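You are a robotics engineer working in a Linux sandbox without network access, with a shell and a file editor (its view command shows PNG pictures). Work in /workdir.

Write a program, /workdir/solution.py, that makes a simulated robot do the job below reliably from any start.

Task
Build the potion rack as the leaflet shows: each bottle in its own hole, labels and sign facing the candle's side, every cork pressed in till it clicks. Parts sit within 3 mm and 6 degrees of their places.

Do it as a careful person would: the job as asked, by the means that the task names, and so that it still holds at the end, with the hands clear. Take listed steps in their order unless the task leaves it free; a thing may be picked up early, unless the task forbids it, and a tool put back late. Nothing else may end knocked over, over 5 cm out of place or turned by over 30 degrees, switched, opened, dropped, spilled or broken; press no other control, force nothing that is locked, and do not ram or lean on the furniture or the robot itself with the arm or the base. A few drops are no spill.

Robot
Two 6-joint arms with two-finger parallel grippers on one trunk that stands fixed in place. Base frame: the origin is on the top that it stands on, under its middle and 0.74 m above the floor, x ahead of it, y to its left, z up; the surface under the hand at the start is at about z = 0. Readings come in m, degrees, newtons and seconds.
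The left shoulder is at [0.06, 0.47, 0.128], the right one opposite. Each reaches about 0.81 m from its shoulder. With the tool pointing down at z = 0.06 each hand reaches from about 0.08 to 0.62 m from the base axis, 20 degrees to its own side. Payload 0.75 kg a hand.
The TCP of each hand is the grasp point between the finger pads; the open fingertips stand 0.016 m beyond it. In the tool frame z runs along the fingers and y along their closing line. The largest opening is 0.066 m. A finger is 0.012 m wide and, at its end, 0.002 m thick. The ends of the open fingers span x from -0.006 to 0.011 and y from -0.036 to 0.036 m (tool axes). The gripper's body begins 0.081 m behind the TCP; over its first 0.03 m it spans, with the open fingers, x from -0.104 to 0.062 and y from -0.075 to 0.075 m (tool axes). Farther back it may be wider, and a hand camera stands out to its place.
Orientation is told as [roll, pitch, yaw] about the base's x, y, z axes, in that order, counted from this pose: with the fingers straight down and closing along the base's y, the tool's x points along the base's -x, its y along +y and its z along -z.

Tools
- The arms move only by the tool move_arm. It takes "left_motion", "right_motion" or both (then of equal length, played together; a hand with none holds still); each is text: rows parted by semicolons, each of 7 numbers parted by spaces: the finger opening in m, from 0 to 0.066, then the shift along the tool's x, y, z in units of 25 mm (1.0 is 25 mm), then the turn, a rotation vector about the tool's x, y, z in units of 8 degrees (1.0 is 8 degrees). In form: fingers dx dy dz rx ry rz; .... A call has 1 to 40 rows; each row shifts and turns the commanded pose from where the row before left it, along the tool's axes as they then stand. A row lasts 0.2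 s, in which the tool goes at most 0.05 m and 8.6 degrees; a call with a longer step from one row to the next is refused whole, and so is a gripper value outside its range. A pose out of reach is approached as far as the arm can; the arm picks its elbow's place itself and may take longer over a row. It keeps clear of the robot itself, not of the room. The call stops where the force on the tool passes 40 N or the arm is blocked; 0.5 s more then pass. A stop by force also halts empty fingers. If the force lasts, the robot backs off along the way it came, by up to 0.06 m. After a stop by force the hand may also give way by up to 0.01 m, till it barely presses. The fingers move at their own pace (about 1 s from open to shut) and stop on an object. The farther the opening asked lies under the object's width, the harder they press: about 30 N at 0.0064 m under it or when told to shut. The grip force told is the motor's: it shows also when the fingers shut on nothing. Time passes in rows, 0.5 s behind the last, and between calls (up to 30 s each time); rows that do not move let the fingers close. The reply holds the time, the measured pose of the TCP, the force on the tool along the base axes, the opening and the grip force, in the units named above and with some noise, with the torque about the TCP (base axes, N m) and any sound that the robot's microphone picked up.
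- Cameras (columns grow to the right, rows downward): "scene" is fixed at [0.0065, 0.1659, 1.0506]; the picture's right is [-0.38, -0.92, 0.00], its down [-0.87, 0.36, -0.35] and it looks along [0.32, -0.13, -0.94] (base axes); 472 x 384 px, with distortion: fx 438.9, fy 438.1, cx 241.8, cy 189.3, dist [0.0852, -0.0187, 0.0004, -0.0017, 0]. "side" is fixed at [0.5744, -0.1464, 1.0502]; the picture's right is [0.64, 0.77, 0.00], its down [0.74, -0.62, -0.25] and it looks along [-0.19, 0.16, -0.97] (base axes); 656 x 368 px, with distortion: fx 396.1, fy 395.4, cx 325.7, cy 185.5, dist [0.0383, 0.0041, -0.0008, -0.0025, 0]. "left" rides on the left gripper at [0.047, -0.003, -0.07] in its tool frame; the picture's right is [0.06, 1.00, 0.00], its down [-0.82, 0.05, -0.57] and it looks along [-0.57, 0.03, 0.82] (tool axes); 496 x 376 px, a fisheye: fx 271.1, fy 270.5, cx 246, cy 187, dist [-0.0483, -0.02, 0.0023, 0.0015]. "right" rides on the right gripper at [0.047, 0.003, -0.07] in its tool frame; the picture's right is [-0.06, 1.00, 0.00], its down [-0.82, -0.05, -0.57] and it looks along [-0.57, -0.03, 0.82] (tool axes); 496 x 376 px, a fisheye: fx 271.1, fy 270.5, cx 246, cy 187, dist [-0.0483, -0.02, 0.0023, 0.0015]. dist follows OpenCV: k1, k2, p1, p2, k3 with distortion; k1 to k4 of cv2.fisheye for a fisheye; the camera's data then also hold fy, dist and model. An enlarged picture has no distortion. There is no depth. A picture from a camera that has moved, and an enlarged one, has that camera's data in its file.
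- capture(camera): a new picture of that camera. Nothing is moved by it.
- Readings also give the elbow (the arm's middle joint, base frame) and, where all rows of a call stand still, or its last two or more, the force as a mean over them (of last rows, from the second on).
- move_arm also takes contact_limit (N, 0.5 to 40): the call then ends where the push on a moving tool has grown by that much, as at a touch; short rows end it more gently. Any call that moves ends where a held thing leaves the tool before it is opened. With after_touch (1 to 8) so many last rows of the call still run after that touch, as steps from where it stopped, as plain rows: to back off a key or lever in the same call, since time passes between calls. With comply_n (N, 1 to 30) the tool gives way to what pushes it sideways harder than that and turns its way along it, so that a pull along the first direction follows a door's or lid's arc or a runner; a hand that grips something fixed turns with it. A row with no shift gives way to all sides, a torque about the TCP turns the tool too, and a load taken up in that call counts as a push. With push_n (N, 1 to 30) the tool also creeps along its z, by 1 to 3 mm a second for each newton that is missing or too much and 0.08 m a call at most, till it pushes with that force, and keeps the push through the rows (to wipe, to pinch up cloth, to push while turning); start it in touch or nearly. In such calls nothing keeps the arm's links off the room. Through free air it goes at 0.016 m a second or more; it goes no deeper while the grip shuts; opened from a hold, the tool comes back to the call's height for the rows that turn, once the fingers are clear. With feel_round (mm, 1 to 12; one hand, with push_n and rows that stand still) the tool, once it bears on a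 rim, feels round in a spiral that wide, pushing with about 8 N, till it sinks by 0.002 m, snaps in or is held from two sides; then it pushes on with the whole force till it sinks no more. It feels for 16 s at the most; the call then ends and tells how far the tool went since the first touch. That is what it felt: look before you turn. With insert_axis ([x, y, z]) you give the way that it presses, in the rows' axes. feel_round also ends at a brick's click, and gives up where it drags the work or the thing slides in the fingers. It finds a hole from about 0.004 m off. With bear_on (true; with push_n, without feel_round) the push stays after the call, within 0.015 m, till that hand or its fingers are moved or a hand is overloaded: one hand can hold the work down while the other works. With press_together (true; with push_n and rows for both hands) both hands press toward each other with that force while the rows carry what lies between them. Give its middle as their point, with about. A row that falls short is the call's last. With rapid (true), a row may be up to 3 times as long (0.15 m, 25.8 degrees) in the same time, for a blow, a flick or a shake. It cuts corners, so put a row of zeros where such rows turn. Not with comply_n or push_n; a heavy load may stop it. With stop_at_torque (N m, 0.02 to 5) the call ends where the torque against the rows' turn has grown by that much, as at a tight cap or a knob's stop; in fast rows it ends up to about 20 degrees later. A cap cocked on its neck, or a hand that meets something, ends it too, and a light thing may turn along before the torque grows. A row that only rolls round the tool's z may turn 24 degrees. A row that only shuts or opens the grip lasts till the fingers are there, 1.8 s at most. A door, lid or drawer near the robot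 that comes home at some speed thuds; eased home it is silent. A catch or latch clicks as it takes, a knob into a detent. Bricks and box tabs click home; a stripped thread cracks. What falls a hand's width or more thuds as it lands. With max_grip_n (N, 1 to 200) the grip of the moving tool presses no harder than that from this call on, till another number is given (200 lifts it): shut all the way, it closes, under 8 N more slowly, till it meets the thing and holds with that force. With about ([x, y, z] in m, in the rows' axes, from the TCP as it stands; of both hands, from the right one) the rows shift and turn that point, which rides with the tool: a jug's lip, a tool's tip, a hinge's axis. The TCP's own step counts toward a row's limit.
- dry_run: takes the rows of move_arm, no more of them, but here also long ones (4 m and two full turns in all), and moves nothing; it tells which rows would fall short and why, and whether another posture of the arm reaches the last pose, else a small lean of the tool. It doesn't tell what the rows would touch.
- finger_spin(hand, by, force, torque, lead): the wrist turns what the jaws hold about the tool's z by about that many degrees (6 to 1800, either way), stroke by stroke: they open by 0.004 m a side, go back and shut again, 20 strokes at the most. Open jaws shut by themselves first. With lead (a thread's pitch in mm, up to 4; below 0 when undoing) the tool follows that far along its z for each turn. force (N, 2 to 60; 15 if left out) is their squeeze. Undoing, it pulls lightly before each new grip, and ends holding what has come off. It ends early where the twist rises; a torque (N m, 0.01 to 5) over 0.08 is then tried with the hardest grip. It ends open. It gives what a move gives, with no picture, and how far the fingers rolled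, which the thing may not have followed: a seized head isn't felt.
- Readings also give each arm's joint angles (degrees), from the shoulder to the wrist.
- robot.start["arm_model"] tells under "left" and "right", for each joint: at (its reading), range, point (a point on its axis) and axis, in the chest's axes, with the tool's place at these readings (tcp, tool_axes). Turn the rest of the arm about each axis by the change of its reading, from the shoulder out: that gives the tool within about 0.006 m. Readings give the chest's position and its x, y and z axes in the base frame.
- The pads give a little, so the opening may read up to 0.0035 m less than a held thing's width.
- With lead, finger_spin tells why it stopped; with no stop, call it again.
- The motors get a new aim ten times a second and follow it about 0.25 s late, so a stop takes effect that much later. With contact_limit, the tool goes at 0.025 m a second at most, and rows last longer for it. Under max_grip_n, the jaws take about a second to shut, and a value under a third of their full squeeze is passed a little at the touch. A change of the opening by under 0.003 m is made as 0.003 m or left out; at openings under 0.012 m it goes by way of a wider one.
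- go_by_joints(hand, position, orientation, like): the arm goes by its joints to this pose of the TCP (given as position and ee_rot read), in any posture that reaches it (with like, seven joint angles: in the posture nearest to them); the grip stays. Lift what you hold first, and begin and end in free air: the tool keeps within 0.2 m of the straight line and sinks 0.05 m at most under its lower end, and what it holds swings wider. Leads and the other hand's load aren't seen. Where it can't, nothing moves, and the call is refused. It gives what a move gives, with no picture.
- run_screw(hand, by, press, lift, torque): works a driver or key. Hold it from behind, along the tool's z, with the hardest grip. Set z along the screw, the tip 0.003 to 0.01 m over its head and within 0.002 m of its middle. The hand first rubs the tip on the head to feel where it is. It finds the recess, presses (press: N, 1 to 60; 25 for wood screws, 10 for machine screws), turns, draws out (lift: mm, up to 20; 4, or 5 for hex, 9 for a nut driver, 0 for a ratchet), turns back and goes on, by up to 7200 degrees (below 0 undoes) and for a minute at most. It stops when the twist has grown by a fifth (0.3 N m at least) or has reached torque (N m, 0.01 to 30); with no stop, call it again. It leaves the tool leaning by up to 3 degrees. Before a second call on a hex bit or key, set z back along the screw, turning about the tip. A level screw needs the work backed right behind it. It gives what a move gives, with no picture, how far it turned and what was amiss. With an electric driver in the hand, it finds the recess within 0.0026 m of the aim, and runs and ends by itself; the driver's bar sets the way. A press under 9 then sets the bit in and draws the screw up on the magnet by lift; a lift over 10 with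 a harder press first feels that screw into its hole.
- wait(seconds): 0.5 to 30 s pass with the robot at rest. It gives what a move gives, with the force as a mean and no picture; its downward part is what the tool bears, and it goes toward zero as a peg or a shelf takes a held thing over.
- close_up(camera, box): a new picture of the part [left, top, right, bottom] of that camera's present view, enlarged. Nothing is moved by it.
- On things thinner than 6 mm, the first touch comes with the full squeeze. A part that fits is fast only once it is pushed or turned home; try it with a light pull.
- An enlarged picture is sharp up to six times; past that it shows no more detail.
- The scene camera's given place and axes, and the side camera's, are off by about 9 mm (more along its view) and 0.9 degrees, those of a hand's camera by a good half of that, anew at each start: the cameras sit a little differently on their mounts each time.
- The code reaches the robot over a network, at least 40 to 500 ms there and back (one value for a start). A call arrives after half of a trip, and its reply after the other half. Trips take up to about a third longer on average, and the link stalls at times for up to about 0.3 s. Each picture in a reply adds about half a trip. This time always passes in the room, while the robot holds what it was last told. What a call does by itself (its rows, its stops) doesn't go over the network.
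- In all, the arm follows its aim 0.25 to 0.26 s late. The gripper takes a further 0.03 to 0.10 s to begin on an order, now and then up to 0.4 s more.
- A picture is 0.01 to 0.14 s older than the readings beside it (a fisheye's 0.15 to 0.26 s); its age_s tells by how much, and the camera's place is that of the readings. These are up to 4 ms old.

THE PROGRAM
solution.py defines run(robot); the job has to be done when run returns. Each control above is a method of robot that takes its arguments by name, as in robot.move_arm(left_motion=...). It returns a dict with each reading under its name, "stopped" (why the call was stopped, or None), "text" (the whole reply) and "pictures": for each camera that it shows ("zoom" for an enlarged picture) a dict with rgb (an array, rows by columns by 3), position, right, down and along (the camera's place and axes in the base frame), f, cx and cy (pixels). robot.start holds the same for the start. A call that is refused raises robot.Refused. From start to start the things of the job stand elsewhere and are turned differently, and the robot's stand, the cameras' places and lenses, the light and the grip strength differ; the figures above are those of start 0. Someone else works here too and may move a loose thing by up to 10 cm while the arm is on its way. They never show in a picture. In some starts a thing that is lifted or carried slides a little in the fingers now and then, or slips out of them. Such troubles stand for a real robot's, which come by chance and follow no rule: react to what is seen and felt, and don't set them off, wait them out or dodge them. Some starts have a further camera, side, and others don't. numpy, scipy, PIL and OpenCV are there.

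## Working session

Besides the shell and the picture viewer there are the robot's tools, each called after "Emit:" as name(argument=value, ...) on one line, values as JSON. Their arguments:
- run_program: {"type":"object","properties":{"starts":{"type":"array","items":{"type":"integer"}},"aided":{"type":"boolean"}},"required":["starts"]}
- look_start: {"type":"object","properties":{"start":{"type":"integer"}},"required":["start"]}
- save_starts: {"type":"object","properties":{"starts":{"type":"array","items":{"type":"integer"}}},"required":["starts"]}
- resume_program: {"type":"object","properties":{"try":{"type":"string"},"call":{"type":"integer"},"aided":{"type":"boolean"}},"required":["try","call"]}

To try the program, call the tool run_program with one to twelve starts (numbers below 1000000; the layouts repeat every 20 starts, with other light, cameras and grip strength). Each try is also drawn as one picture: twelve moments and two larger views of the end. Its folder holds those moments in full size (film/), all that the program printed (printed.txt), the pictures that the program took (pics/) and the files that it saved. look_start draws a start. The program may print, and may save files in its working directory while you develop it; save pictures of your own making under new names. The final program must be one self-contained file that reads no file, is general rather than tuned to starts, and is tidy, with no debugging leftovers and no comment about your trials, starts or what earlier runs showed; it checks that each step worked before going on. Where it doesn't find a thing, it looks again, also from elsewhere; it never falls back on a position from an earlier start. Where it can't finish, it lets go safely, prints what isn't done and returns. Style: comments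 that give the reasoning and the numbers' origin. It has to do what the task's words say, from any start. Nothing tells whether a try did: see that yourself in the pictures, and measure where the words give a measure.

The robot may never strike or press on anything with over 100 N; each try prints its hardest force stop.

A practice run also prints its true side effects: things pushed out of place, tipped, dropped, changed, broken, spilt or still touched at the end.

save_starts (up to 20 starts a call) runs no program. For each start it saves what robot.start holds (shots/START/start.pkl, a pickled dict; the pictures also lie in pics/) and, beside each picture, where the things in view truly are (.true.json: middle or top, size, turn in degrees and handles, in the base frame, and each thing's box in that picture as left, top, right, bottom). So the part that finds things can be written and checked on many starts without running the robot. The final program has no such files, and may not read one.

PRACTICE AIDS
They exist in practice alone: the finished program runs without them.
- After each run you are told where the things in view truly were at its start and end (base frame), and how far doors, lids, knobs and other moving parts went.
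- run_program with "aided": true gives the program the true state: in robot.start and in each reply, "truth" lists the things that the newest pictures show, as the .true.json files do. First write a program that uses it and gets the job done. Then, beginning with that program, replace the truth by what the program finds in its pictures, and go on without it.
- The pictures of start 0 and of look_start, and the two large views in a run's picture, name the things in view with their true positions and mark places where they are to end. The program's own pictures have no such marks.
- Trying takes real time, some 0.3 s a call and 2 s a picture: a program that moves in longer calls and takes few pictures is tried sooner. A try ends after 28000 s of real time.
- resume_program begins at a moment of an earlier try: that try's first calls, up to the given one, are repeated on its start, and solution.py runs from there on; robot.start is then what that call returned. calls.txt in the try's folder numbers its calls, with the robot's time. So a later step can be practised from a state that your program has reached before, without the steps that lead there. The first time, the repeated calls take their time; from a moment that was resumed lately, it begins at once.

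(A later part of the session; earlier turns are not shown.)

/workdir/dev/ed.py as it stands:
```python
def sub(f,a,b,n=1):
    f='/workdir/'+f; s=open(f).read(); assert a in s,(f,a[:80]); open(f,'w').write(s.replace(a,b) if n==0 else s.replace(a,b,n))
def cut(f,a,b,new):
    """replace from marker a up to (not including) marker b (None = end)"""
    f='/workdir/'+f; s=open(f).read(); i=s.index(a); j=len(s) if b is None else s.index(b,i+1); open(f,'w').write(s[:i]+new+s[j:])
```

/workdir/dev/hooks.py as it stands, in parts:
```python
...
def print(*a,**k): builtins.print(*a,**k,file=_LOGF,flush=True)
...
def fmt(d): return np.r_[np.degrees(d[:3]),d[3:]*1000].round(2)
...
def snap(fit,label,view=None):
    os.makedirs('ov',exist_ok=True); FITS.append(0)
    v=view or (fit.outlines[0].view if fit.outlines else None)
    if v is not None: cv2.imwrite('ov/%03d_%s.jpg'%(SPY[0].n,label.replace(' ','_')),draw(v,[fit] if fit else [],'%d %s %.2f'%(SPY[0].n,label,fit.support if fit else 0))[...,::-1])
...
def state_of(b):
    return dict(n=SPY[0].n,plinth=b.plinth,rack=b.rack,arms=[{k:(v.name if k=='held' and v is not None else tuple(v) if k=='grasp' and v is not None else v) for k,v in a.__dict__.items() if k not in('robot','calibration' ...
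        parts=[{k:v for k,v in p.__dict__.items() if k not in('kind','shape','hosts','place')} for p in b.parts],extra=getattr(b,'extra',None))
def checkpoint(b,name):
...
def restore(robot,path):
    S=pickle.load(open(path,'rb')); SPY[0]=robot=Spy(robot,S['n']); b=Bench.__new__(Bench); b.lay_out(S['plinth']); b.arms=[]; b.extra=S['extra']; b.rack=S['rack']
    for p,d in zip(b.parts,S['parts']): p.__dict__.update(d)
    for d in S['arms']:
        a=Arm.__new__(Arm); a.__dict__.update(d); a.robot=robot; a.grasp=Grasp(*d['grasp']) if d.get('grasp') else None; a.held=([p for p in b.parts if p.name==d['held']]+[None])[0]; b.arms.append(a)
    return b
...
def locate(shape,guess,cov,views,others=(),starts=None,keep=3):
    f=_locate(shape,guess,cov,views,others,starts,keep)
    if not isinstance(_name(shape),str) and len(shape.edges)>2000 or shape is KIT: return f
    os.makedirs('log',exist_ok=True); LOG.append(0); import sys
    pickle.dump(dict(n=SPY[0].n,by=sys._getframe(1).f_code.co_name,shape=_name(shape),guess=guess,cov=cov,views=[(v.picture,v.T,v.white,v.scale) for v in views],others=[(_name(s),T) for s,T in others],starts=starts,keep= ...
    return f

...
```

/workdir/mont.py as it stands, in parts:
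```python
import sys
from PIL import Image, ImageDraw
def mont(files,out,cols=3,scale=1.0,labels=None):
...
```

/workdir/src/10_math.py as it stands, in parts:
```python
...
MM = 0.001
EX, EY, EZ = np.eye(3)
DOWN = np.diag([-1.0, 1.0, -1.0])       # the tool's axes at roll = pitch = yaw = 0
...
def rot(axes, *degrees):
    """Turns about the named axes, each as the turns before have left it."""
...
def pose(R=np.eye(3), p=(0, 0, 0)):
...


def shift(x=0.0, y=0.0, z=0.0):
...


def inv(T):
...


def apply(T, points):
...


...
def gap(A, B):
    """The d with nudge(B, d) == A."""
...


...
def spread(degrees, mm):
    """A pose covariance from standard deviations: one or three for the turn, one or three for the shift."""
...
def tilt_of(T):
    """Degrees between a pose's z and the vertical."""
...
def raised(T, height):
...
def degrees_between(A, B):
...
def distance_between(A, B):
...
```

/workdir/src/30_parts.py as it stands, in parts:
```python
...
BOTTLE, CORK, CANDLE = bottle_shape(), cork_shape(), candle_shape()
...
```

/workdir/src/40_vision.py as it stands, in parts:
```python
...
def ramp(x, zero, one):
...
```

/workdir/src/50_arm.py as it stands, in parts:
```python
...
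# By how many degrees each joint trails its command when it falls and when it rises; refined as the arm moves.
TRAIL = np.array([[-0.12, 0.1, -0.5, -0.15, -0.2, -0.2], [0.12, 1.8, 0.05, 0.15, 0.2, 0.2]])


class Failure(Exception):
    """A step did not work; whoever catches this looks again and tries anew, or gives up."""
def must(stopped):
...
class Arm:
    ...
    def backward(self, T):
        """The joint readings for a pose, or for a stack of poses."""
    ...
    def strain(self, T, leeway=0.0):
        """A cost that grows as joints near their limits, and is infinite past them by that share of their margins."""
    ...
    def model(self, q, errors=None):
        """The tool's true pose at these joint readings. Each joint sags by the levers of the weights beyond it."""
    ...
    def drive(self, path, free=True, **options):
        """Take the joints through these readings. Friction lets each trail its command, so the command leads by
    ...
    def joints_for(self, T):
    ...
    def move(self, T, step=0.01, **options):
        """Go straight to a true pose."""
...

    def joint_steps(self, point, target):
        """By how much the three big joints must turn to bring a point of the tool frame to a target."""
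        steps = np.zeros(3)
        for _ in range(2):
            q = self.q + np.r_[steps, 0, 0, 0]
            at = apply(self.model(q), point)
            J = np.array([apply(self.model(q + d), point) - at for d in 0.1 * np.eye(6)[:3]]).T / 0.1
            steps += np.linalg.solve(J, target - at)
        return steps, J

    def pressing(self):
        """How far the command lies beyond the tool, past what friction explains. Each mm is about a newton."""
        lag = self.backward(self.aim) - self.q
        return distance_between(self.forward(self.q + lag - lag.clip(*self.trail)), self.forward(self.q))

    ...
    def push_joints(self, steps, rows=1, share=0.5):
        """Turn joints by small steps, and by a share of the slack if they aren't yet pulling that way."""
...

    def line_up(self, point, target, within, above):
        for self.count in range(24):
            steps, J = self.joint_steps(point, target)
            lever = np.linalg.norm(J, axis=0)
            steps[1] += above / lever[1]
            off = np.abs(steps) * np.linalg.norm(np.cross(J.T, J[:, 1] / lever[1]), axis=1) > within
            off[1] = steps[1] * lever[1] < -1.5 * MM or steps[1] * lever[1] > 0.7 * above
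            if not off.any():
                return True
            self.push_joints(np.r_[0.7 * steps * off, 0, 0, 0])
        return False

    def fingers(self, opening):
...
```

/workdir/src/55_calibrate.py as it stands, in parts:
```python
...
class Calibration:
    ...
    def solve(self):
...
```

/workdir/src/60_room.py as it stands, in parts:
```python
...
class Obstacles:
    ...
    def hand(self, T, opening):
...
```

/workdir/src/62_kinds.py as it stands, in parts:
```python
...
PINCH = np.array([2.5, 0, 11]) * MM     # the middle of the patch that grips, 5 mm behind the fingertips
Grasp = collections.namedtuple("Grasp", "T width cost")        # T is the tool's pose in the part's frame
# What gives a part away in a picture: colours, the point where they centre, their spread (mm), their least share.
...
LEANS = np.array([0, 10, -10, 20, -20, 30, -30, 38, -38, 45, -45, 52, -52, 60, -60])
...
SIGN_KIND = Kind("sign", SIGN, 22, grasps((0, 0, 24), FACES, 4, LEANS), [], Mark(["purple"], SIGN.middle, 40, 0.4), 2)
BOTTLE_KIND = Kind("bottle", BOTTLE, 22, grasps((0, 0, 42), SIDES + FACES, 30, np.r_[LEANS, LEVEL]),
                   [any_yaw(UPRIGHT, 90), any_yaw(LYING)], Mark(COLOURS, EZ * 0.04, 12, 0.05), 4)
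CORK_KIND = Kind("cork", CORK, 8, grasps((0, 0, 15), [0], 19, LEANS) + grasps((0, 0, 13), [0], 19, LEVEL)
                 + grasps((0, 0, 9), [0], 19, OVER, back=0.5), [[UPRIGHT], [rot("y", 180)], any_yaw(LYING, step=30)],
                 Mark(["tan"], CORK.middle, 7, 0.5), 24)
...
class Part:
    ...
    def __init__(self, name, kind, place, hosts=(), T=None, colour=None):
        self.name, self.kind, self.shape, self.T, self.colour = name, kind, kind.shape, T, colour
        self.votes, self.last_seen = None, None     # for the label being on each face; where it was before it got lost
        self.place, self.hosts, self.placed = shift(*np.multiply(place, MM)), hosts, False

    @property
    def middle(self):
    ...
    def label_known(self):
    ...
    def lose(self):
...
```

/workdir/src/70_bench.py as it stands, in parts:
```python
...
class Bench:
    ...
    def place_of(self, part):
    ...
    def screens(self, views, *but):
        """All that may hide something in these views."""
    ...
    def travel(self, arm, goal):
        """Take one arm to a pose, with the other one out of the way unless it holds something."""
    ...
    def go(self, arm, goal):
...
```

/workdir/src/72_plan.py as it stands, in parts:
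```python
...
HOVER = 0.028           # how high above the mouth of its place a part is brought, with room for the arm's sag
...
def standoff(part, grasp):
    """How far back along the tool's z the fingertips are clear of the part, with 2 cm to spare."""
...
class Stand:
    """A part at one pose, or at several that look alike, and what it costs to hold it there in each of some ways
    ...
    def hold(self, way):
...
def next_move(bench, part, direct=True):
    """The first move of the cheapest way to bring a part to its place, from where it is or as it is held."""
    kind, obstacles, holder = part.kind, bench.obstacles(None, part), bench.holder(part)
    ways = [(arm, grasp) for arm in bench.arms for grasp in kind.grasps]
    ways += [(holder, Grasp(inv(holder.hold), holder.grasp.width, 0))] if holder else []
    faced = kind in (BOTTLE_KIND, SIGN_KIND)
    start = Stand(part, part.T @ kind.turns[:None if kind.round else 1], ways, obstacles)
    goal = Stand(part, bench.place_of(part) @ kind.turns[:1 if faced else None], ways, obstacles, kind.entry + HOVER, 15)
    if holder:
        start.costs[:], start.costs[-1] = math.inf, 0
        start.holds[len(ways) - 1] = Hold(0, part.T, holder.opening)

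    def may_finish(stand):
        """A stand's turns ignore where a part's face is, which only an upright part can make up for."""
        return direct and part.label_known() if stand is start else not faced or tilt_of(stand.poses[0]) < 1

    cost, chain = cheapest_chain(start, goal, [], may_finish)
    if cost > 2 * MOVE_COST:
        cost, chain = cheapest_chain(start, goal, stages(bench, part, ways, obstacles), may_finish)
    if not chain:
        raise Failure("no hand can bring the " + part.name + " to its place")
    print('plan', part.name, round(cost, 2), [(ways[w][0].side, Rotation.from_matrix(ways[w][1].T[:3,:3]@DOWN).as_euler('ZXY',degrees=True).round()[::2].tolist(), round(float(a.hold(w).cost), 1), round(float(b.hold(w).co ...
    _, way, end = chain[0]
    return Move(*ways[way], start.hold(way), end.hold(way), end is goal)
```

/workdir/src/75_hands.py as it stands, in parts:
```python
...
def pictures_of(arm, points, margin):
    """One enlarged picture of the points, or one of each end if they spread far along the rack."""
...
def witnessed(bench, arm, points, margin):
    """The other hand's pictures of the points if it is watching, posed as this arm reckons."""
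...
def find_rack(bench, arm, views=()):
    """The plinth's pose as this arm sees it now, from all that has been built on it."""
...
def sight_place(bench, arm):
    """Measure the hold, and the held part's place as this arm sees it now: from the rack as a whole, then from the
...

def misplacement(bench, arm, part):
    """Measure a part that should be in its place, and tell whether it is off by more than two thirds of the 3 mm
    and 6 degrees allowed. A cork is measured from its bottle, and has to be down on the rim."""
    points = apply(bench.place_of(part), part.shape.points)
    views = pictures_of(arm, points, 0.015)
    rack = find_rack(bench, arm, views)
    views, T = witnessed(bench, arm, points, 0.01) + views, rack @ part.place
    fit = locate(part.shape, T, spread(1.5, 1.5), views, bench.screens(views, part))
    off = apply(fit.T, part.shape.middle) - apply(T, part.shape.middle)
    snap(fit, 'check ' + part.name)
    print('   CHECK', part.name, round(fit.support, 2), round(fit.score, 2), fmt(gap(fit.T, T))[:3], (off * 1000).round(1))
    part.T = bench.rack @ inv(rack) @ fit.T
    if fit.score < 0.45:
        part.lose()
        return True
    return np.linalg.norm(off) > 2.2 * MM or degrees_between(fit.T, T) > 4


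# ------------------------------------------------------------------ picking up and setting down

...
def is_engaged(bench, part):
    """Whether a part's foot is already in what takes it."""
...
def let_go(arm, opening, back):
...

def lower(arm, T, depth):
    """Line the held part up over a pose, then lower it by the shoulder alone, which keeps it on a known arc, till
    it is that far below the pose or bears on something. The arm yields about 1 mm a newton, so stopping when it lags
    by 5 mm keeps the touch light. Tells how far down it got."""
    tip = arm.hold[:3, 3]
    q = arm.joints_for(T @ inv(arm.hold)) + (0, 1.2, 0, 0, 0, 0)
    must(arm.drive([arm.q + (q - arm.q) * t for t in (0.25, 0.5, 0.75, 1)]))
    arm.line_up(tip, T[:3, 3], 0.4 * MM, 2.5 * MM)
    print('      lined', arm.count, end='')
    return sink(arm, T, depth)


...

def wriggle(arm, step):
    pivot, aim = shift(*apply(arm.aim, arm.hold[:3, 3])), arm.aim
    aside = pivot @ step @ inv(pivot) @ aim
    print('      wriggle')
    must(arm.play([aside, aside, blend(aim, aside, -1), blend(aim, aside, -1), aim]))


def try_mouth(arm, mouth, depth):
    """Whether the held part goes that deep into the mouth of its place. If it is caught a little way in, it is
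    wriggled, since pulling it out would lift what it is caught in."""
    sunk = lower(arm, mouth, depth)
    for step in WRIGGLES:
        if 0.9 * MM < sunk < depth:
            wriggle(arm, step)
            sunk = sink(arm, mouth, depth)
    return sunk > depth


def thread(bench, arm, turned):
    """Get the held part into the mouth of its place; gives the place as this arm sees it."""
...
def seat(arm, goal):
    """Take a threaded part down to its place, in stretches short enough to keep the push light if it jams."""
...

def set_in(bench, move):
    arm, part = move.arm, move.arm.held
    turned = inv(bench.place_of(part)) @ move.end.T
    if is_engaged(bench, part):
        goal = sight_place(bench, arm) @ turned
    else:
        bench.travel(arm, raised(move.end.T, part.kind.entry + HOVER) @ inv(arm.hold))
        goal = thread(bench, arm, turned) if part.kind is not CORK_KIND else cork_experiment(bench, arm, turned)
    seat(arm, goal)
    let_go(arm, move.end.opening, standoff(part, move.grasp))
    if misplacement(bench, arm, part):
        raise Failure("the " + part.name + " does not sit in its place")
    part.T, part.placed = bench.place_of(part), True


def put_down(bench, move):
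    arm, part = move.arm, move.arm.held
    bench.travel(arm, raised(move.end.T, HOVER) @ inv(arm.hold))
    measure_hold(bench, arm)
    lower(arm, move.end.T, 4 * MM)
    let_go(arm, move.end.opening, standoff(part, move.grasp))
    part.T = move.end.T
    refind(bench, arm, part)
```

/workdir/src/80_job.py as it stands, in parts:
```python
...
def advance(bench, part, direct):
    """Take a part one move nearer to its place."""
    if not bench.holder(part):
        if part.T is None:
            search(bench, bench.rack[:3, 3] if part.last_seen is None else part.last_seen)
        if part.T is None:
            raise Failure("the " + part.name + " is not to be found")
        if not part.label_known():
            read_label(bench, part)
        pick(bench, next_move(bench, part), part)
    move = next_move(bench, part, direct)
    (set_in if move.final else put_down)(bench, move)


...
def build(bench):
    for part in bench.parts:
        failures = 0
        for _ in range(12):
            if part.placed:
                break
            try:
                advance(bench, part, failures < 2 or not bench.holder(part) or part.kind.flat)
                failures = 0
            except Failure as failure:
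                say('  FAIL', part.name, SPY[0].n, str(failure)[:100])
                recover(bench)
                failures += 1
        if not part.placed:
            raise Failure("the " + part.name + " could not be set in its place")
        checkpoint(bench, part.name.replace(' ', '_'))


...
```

```bash
cd /workdir && cat runs/053_start7/log.txt | cut -c1-400; cat ov.py; python3 ov.py 053_start7 5 0.6 'in|down|free|above|push|after'
```

```text
      lined 4      sink [ 0.2 -0.2  3.3] [0.3 0.  0.4] [ 1.   0.6 -2.2] [ 1.   0.5 -5.5] [-4.   5.8 -1. ]
0.005458959333730598
lowered {'stopped': None, 'clock': 941.6, 'left_position': [0.3468, 0.0565, 0.105], 'left_ee_rot': [0.2, 7.3, 89.3], 'left_contact_force': [-4.0, 5.8, -1.0], 'left_wrist_torque': [-0.07, -0.09, -0.04], 'left_opening': 0.0172, 'left_gripper_force': 29.1}
   hold cork of the green bottle 1.0 0.98 [ 0.02  0.01  0.   -0.15 -0.02  0.63] 0.0172
tips [[ 3.472  0.014  7.83 ]
 [-6.451  0.014  9.07 ]]
(array(0.941), 40, 40)
in [([0.347, 0.053, 0.091], -135.0, 0)] [([0.347, 0.053, 0.054], -90.0, 0)]
      sink [1.  0.3 1.9] [ 1.2 -0.1  1.3] [ 1.2 -0.4  1.2] [ 1.4 -0.6  1.1] [-0.6  1.7  8.6]
down [([0.348, 0.052, 0.09], -135.0, 1)] [([0.347, 0.053, 0.054], -90.0, 0)]
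free [([0.348, 0.052, 0.09], -135.0, 0)] [([0.347, 0.053, 0.054], -90.0, 0)]
above [([0.348, 0.052, 0.09], -135.0, 0)] [([0.347, 0.053, 0.054], -90.0, 0)]
push 8 {'stopped': None, 'clock': 972.1, 'left_position': [0.3481, 0.0536, 0.1149], 'left_ee_rot': [0.1, 3.4, 88.8], 'left_contact_force': [0.6, 0.2, 11.8], 'left_mean force': [0.11, 1.15, 9.19], 'left_still pressing with': 8, 'left_wrist_torque': [0.08, 0.03, -0.03], 'left_opening': 0.0, 'left_gripper_force': 21.5}
[ 2.301 -2.799  0.066]
push8 [([0.348, 0.051, 0.09], -135.0, 0)] [([0.348, 0.051, 0.054], -90.0, 0)]
push 15 {'stopped': None, 'clock': 977.6, 'left_position': [0.3486, 0.0523, 0.1146], 'left_ee_rot': [-0.2, 3.8, 88.8], 'left_contact_force': [0.7, -0.1, 17.6], 'left_mean force': [1.57, -0.65, 16.97], 'left_still pressing with': 15, 'left_wrist_torque': [0.21, 0.19, -0.03], 'left_opening': 0.0, 'left_gripper_force': 22.0}
[ 2.878 -4.215 -0.21 ]
push15 [([0.349, 0.05, 0.089], -135.0, 1)] [([0.348, 0.051, 0.054], -90.0, 0)]
   [537] ['heard: snap']
push 22 {'stopped': None, 'clock': 983.1, 'left_position': [0.3489, 0.0521, 0.1136], 'left_ee_rot': [-0.8, 4.4, 88.8], 'left_contact_force': [1.0, -0.6, 24.7], 'left_mean force': [1.19, -0.23, 23.59], 'left_still pressing with': 22, 'left_wrist_torque': [0.29, 0.17, -0.01], 'left_opening': 0.0, 'left_gripper_force': 21.1, 'heard': 'snap'}
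[ 3.332 -4.585 -1.174]
push22 [([0.349, 0.05, 0.088], -135.0, 1)] [([0.349, 0.05, 0.054], -90.0, 1)]
push 30 {'stopped': None, 'clock': 988.6, 'left_position': [0.3497, 0.0508, 0.1137], 'left_ee_rot': [-1.3, 5.2, 88.8], 'left_contact_force': [-0.9, 2.1, 32.7], 'left_mean force': [-0.52, 1.66, 32.01], 'left_still pressing with': 30, 'left_wrist_torque': [0.42, 0.2, 0.0], 'left_opening': 0.0, 'left_gripper_force': 21.3}
[ 4.255 -6.113 -1.024]
push30 [([0.35, 0.048, 0.089], -135.0, 2)] [([0.349, 0.05, 0.054], -90.0, 2)]
after [([0.349, 0.052, 0.089], -135.0, 0)] [([0.349, 0.052, 0.054], -90.0, 0)]
import sys,glob
from mont import mont
d=sorted(glob.glob('/workdir/runs/%s*'%sys.argv[1]))[-1]
import re
fs=[f for f in sorted(glob.glob(d+'/ov/*.jpg'),key=lambda f:int(f.split('/')[-1].split('_')[0])) if len(sys.argv)<5 or re.search(sys.argv[4],f.split('/')[-1])]
if len(sys.argv)>5: fs=eval('fs[%s]'%sys.argv[5])
print(len(fs)); mont(fs,'/workdir/pics/m.png',int(sys.argv[2]),float(sys.argv[3]),['']*len(fs))
9
```

View /workdir/pics/m.png

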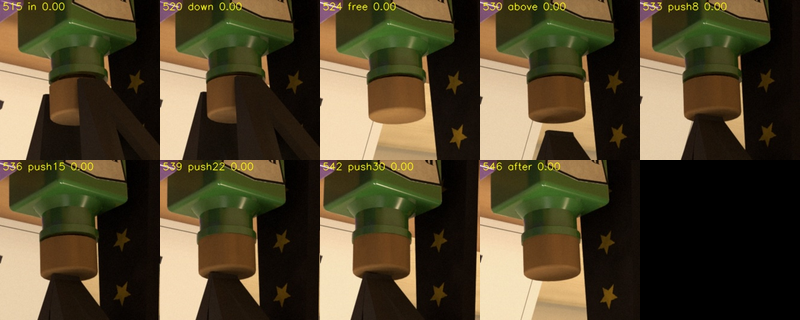

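```bash
cd /workdir && cat dev/ed.py dev/r3.py && cat dev/lib.py | head -60 && cat summ2.py
```

```text
def sub(f,a,b,n=1):
    f='/workdir/'+f; s=open(f).read(); assert a in s,(f,a[:80]); open(f,'w').write(s.replace(a,b) if n==0 else s.replace(a,b,n))
def cut(f,a,b,new):
    """replace from marker a up to (not including) marker b (None = end)"""
    f='/workdir/'+f; s=open(f).read(); i=s.index(a); j=len(s) if b is None else s.index(b,i+1); open(f,'w').write(s[:i]+new+s[j:])
from lib import *
import time
# plan every layout from the truth, with the rack built up step by step
base=loadbench('/workdir/runs/039_start16/ck_found.pkl')
for s in map(int,sys.argv[1:]):
    tr={}
    for f in glob.glob('/workdir/shots/%d/pics/*.true.json'%s):
        t=json.load(open(f)); t=t if isinstance(t,list) else t.get('things',t)
        for x in t: tr[x['name'],tuple(x['centre'])]=x
    tr=list(tr.values()); c=[t for t in tr if 'plinth' in t['name']][0]['centre']
    b=Bench.__new__(Bench); b.lay_out(shift(c[0],c[1],.021)); b.arms=base.arms
    for a in b.arms: a.errors=0*a.errors
    rng=np.random.default_rng(s); cols=list(rng.permutation(4))
    corks=sorted([t for t in tr if 'cork' in t['name']],key=lambda t:-t['centre'][1])
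    def P(t,k):
        R=rot('z',t['yaw']+90) if t['tilt']<45 else rot('y',180) if t['tilt']>135 else rot('z',rng.uniform(0,360))@LYING@rot('z',90*rng.integers(4))
        p=np.array(t['centre']); p[2]=b.ground(p); return pose(R,p-np.r_[(R@k.shape.middle)[:2],(k.shape.points@R[2]).min()])
    for i,t in enumerate([t for t in tr if 'bottle' in t['name']]): b.parts[3+cols[i]].T=P(t,BOTTLE_KIND)
    for i,t in enumerate(corks): b.parts[7+i].T=P(t,CORK_KIND)
    b.parts[12].T=P([t for t in tr if 'candle' in t['name']][0],CANDLE_KIND)
    out=[]; t0=time.time(); import builtins; pr=builtins.print
    for p in b.parts:
        msg=[]; globals()['print']=lambda *a: msg.append(a); import lib; lib.print=lambda *a: msg.append(a)
        try:
            for k in range(5):
                m=next_move(b,p); p.T=m.end.T
                if m.final: break
            out.append('%s%s'%(p.name[:2],'/'.join('%.0f'%a[2] for a in msg)))
        except Failure as e: out.append(p.name[:2]+'FAIL')
        if len(sys.argv)==2: [pr(*a) for a in msg]
        p.T=b.plinth@p.place; p.placed=True
    pr(s,' '.join(out),round(time.time()-t0))
import glob,pickle,json,sys,os
sys.path.insert(0,'/workdir')
import numpy as np
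np.set_printoptions(precision=4,suppress=True,linewidth=200)
for _f in sorted(glob.glob('/workdir/src/*.py')): exec(compile(open(_f).read(),_f,'exec'))
from mont import mont
def campose(c): return pose(np.array([c['right'],c['down'],c['along']]).T,c['position'])
def draw(view,fits,scale=1):
    im=np.clip(view.rgb,0,255).astype('u1').copy()
    if scale!=1: im=cv2.resize(im,None,fx=scale,fy=scale,interpolation=cv2.INTER_CUBIC)
    for f in fits:
        k=0
        for o in f.outlines:
            if o.view is view:
                for p,ok in zip(view.project(apply(f.T,o.local)),f.found[k:k+len(o)]):
                    cv2.circle(im,tuple(((p+.5)*scale*8-4).astype(int).tolist()),8,(0,255,0) if ok else (255,0,255),-1,cv2.LINE_AA,3)
            k+=len(o)
    return im
class FakeRobot:
    def __init__(s,start): s.start=start
def mkview(arm,q,opening,pic):
    v=View(pic,arm.model(q)@arm.mount(),arm.white); v.q,v.opening,v.mount,v.picture=q,opening,arm.mount(),pic; return v
def fmt(d): return np.r_[np.degrees(d[:3]),d[3:]*1000].round(2)
def loadpic(f):
    from PIL import Image
    d=json.load(open(f.replace('.png','.json'))); d['rgb']=np.array(Image.open(f).convert('RGB')); return d
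def loadarm(ck,i):
    S=pickle.load(open(ck,'rb')); a=Arm.__new__(Arm); a.__dict__.update(S['arms'][i]); return a,S
def _shape(n):
    if isinstance(n,str): return BOTTLE if n in COLOURS else globals()[n]
    s=Shape(); s.__dict__.update(n); return s
def loadlog(run,pred=lambda d:True):
    out=[]
    for f in sorted(glob.glob('/workdir/runs/%s*/log/*.pkl'%run)):
        d=pickle.load(open(f,'rb')); d['name']=d['shape'] if isinstance(d['shape'],str) else 'other'
        if pred(d):
            d['shape']=_shape(d['shape']); d['views']=[View(*v) for v in d['views']]; d['others']=[(_shape(n),T) for n,T in d['others']]; out.append(d)
    return out
def unpk(t):
    v=View(*t[:4]); v.opening,v.mount,v.side=t[4:7]; return v
def loadsurvey(pat):
    d=pickle.load(open(sorted(glob.glob('/workdir/runs/%s/survey.pkl'%pat))[-1],'rb')); d['tiles']=[(p,unpk(t)) for p,t in d['tiles']]; d['zooms']=[(p,unpk(t)) for p,t in d['zooms']]; return d
def u8(v): return np.clip(v.rgb,0,255).astype('u1')
def loadbench(ck):
    S=pickle.load(open(ck,'rb')); b=Bench.__new__(Bench); b.lay_out(S['plinth']); b.arms=[]; b.extra=S['extra']
    for p,d in zip(b.parts,S['parts']): p.__dict__.update(d)
    for d in S['arms']:
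        a=Arm.__new__(Arm); a.__dict__.update(d); a.grasp=Grasp(*d['grasp']) if d.get('grasp') else None; a.held=([p for p in b.parts if p.name==d['held']]+[None])[0]; b.arms.append(a)
    return b
import pickle, json, glob, numpy as np
for s in range(20):
    th={}
    for f in glob.glob(f'shots/{s}/pics/*.true.json'):
        for t in json.load(open(f))['things']:
            th[(t['name'],tuple(t['centre']))]=t
    P=[t for t in th.values() if 'plinth' in t['name']][0]
    o=f"{s} P{P['centre'][:2]} y{P['yaw']:.0f} "
    for k in sorted(th):
        t=th[k]
        if t['name'] in('potion bottle','resin candle','cork stopper'):
            o+=f"{ {'p':'B','r':'K','c':'c'}[t['name'][0]]}({t['centre'][0]*1000:.0f},{t['centre'][1]*1000:.0f}"+(f",z{t['centre'][2]*1000:.0f} y{t['yaw']:.0f} T{t['tilt']}" if t['tilt'] else '')+') '
    print(o)
```

```bash
cd /workdir/dev && python3 - <<'EOF'
from ed import *
sub('src/50_arm.py','''[0.12, 1.8, 0.05, 0.15, 0.2, 0.2]])
''','''[0.12, 1.8, 0.05, 0.15, 0.2, 0.2]])
YIELD = np.array([0.2, 0.2, 0.2, 1.4, 1.4, 1.4])        # degrees by which each joint gives way to 1 N m
''')
cut('src/50_arm.py','    def joint_steps(','    def pressing(','''    def levers(self, point, q):
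        """How far a point of the tool frame moves for a degree of each joint."""
        at = apply(self.model(q), point)
        return np.array([apply(self.model(q + d), point) - at for d in 0.1 * np.eye(6)]).T / 0.1

    def joint_steps(self, point, target):
        """By how much the three big joints must turn to bring a point of the tool frame to a target."""
        q = self.q.copy()
        for _ in range(2):
            J = self.levers(point, q)[:, :3]
            q[:3] += np.linalg.solve(J, target - apply(self.model(q), point))
        return (q - self.q)[:3], J

''')
sub('src/50_arm.py','''    def line_up(self''','''    def bear_down(self, point, spot, newtons):
        """Press down harder by so many newtons with a point of the tool, and keep it over a spot. Each joint is asked
        for just its share of a vertical force, since a command straight down would also drag sideways."""
        steps = -YIELD * np.degrees(self.levers(point, self.q)[2]) * newtons
        steps[:3] += 0.6 * self.joint_steps(point, np.r_[spot[:2], apply(self.T, point)[2]])[0]
        return self.push_joints(steps * (np.abs(steps) > 0.015), 2)

    def line_up(self''')
cut('src/75_hands.py','def misplacement(','# ------------------------------------------------------------------ picking','''def measure_placed(bench, arm, part):
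    """Measure a part that should be in its place; gives its pose and its place as this arm sees them."""
    points = apply(bench.place_of(part), part.shape.points)
    views = pictures_of(arm, points, 0.015)
    rack = find_rack(bench, arm, views)
    views, T = witnessed(bench, arm, points, 0.01) + views, rack @ part.place
    fit = locate(part.shape, T, spread(1.5, 1.5), views, bench.screens(views, part))
    off = apply(fit.T, part.shape.middle) - apply(T, part.shape.middle)
    snap(fit, 'check ' + part.name)
    print('   CHECK', part.name, round(fit.support, 2), round(fit.score, 2), fmt(gap(fit.T, T))[:3], (off * 1000).round(1))
    part.T = bench.rack @ inv(rack) @ fit.T
    if fit.score < 0.45:
        part.lose()
        raise Failure("the " + part.name + " is not in its place")
    return fit.T, T


def sits(bench, part):
    """Whether a part is within about two thirds of the 3 mm and 6 degrees allowed."""
    off = inv(bench.place_of(part)) @ part.T
    turned = tilt_of(off) if part.kind.round else min(degrees_between(off, T) for T in part.turns)
    return np.linalg.norm(apply(off, part.shape.middle) - part.shape.middle) < 2.2 * MM and turned < 4


''')
cut('src/75_hands.py','def lower(','def wriggle(','''def lower(arm, hold, T, depth):
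    """Line what is held (hold is its pose in the tool frame) up over a pose, then lower it by the shoulder alone,
    which keeps it on a known arc. Tells how far below the pose it got."""
    q = arm.joints_for(T @ inv(hold)) + (0, 1.2, 0, 0, 0, 0)
    must(arm.drive([arm.q + (q - arm.q) * t for t in (0.25, 0.5, 0.75, 1)]))
    arm.line_up(hold[:3, 3], T[:3, 3], 0.4 * MM, 2.5 * MM)
    print('      lined', arm.count, end='')
    return sink(arm, hold, T, depth)


def sink(arm, hold, T, depth):
    """Go on down till it is that deep or bears on something. The arm yields about 1 mm a newton, so stopping when
    it lags by 5 mm keeps the touch light."""
    tip, log = hold[:3, 3], []
    lever = np.linalg.norm(arm.levers(tip, arm.q)[:, 1])
    while True:
        log.append(fmt(gap(arm.T @ hold, T))[3:].round(1))
        lag, sunk = arm.q[1] + arm.trail[0, 1] - arm.backward(arm.aim)[1], T[2, 3] - apply(arm.T, tip)[2]
        if sunk > depth or lag * lever > 5 * MM:
            print('      sink', *log, arm.force)
            return sunk
        must(arm.push_joints([0, -3 * MM / lever, 0, 0, 0, 0], 2))


''')
sub('src/75_hands.py','lower(arm, mouth, depth)\n    for','lower(arm, arm.hold, mouth, depth)\n    for')
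sub('src/75_hands.py','sink(arm, mouth, depth)','sink(arm, arm.hold, mouth, depth)')
sub('src/75_hands.py','lower(arm, move.end.T, 4 * MM)','lower(arm, arm.hold, move.end.T, 4 * MM)')
cut('src/75_hands.py','def set_in(','def put_down(','''def set_in(bench, move):
    arm, part = move.arm, move.arm.held
    turned = inv(bench.place_of(part)) @ move.end.T
    if is_engaged(bench, part):
        goal = sight_place(bench, arm) @ turned
    else:
        bench.travel(arm, raised(move.end.T, part.kind.entry + HOVER) @ inv(arm.hold))
        goal = thread(bench, arm, turned)
    seat(arm, goal)
    let_go(arm, move.end.opening, standoff(part, move.grasp))
    measure_placed(bench, arm, part)
    if part.kind is not CORK_KIND:
        if not sits(bench, part):
            raise Failure("the " + part.name + " does not sit in its place")
        part.T, part.placed = bench.place_of(part), True


def is_plugged(bench, part):
    """Whether a part is a cork that stands straight in its bottle's neck. Unpressed, it stands 1.2 mm proud."""
    return part.kind is CORK_KIND and is_engaged(bench, part) and tilt_of(part.T) < 8 and (
        part.T[2, 3] < bench.place_of(part)[2, 3] + 3.5 * MM)


def press_home(bench, part):
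    """Press a cork in with the shut fingertips till it clicks, which takes about 20 N. Held by its sides, it would
    slide in the fingers."""
    top, obstacles, options = part.T @ shift(z=CORK.points[:, 2].max()), bench.obstacles(None, part), []
    for arm, yaw, lean in itertools.product(bench.arms, range(0, 360, 15), LEANS[:5]):
        R = rot("zy", yaw, lean) @ DOWN
        T = pose(R, top[:3, 3] - R @ TIPS)
        cost = arm.strain(T) + arm.strain(raised(T, 0.05)) + abs(lean) / 8 + distance_between(T, arm.T)
        if cost < math.inf:
            options.append((cost + degrees_between(T, arm.T) / 300 + 9 * ramp(obstacles.hand(T, 0), 8 * MM, 0), arm, T))
    _, arm, T = min(options, key=lambda option: option[0])
    print('press', arm.side, round(_, 2), round(180 - tilt_of(T)))
    arm.grip = 0.035
    bench.travel(arm, raised(T, 0.045))
    top = shift(*apply(measure_placed(bench, arm, part)[0], EZ * CORK.points[:, 2].max()))
    if not is_plugged(bench, part):
        raise Failure("the " + part.name + " is not straight in the neck")
    arm.fingers(0)
    try:
        if lower(arm, pose(T[:3, :3].T, TIPS), top, 4 * MM) > 4 * MM:
            raise Failure("the fingertips missed the " + part.name)
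        for _ in range(16):
            print('      ', ((apply(arm.T, TIPS) - top[:3, 3]) * 1000).round(1), arm.force, (arm.backward(arm.aim) - arm.q).round(2))
            part.placed = "snap" in arm.reply.get("heard", "")
            if part.placed or arm.force[2] > 35:        # the robot stops by itself at 40 N
                break
            must(arm.bear_down(TIPS, top[:3, 3], 3))
    finally:
        arm.move(raised(arm.T, 0.045), 0.008)
    if not part.placed:
        raise Failure("the " + part.name + " did not click")
    part.T = bench.place_of(part)


''')
sub('src/62_kinds.py','''Grasp = collections''','''TIPS = np.array([2.8, 0, 16]) * MM      # the middle of the shut fingertips
Grasp = collections''')
sub('src/62_kinds.py','''        self.place, self.hosts, self.placed = shift(*np.multiply(place, MM)), hosts, False
''','''        self.place, self.hosts, self.placed = shift(*np.multiply(place, MM)), hosts, False
        self.turns = kind.turns if kind.round else kind.turns[:1]       # in which it may be set in its place
''')
sub('src/72_plan.py','''    start = Stand(part, part.T @ kind.turns[:None if kind.round else 1], ways, obstacles)
    goal = Stand(part, bench.place_of(part) @ kind.turns[:1 if faced else None], ways, obstacles, kind.entry + HOVER, 15)''','''    start = Stand(part, part.T @ part.turns, ways, obstacles)
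    goal = Stand(part, bench.place_of(part) @ part.turns, ways, obstacles, kind.entry + HOVER, 15)''')
sub('src/72_plan.py','''    faced = kind in (BOTTLE_KIND, SIGN_KIND)
''','')
sub('src/72_plan.py','else not faced or tilt_of(stand.poses[0]) < 1','else kind.round or tilt_of(stand.poses[0]) < 1')
sub('src/80_job.py','''        if not part.label_known():
''','''        if is_plugged(bench, part):
            return press_home(bench, part)
        if not part.label_known():
''')
sub('src/80_job.py','''        failures = 0
        for _ in range(12):
            if part.placed:
                break''','''        failures = 0
        if part.placed:
            continue
        for _ in range(12):
            if part.placed:
                break''')
EOF
cd .. && cat > dev/e15.py <<'EOF'
def run(robot):
    b=restore(robot,'/workdir/runs/050_start7/ck_blue_bottle.pkl'); build(b)
    for a in b.arms: b.go(a,a.home)
EOF
sed -i "s/if k not in('kind','shape','hosts','place')/if k not in('kind','shape','hosts','place','turns')/" dev/hooks.py
python3 build.py hooks.py e15.py
```

```text
(no output)
```

Emit:
resume_program(try="050_start7", call=481)

```text
start 7: the program ran to its end; ended at 1422 s after 363 calls; force stops 0; side effects: none; picture: runs/054_start7/film.png
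truly, at the start (base frame, m): rack end middle [0.46, 0.275, 0.069], turned -90.0 degrees; rack end middle [0.46, -0.305, 0.069], turned -90.0 degrees; holed shelf middle [0.237, -0.015, 0.018], turned -90.0 degrees; potion bottle middle [0.384, 0.239, 0.041], turned 141.0 degrees; potion bottle middle [0.285, -0.192, 0.041], turned 148.0 degrees; potion bottle middle [0.393, 0.16, 0.041], turned -156.0 degrees; potion bottle middle [0.394, -0.314, 0.041], turned -43.0 degrees; potions sign middle [0.47, -0.015, 0.027], turned -90.0 degrees; resin candle middle [0.269, -0.331, 0.038], turned 27.0 degrees; cork stopper middle [0.272, 0.133, 0.018], turned 15.0 degrees; cork stopper middle [0.406, -0.111, 0.018], turned 142.0 degrees; cork stopper middle [0.558, 0.299, 0.01], turned -95.0 degrees; cork stopper middle [0.125, -0.102, 0.01], turned -164.0 degrees; potion rack plinth middle [0.335, -0.015, 0.015], turned -90.0 degrees; potion project board middle [0.355, -0.015, 0.008], turned -90.0 degrees; potion leaflet middle [0.616, -0.015, 0.133], turned -90.0 degrees
truly, at the end (base frame, m): rack end middle [0.346, 0.081, 0.074], turned 90.0 degrees; rack end middle [0.347, -0.112, 0.074], turned -90.0 degrees; holed shelf middle [0.347, -0.016, 0.041], turned 90.0 degrees; potion bottle middle [0.346, 0.053, 0.054], turned -90.0 degrees; potion bottle middle [0.347, 0.007, 0.054], turned -90.0 degrees; potion bottle middle [0.346, -0.039, 0.054], turned -90.0 degrees; potion bottle middle [0.347, -0.085, 0.054], turned -90.0 degrees; potions sign middle [0.346, -0.015, 0.132], turned -90.0 degrees; resin candle middle [0.306, -0.077, 0.042], turned -94.0 degrees; cork stopper middle [0.347, 0.007, 0.089], turned -3.0 degrees; cork stopper middle [0.347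, -0.085, 0.089], turned 98.0 degrees; cork stopper middle [0.346, 0.053, 0.089], turned -135.0 degrees; cork stopper middle [0.346, -0.039, 0.089], turned 75.0 degrees; purple t-shirt middle [0.333, 0.479, 0.032], its own corners (two of the hem, then the upper outer ends) [[0.254, 0.475, 0.001], [0.326, 0.483, 0.001], [0.382, 0.381, 0.001], [0.278, 0.556, 0.001]], the middle of its top edge [0.417, 0.457, 0.005], 20% lying open; cotton napkin middle [0.354, -0.488, 0.023], its own corners [[0.36, -0.498, 0.001], [0.314, -0.584, 0.001], [0.379, -0.514, 0.001], [0.401, -0.366, 0.001]], 21% lying open; potion rack plinth middle [0.334, -0.015, 0.015], turned -90.0 degrees
```

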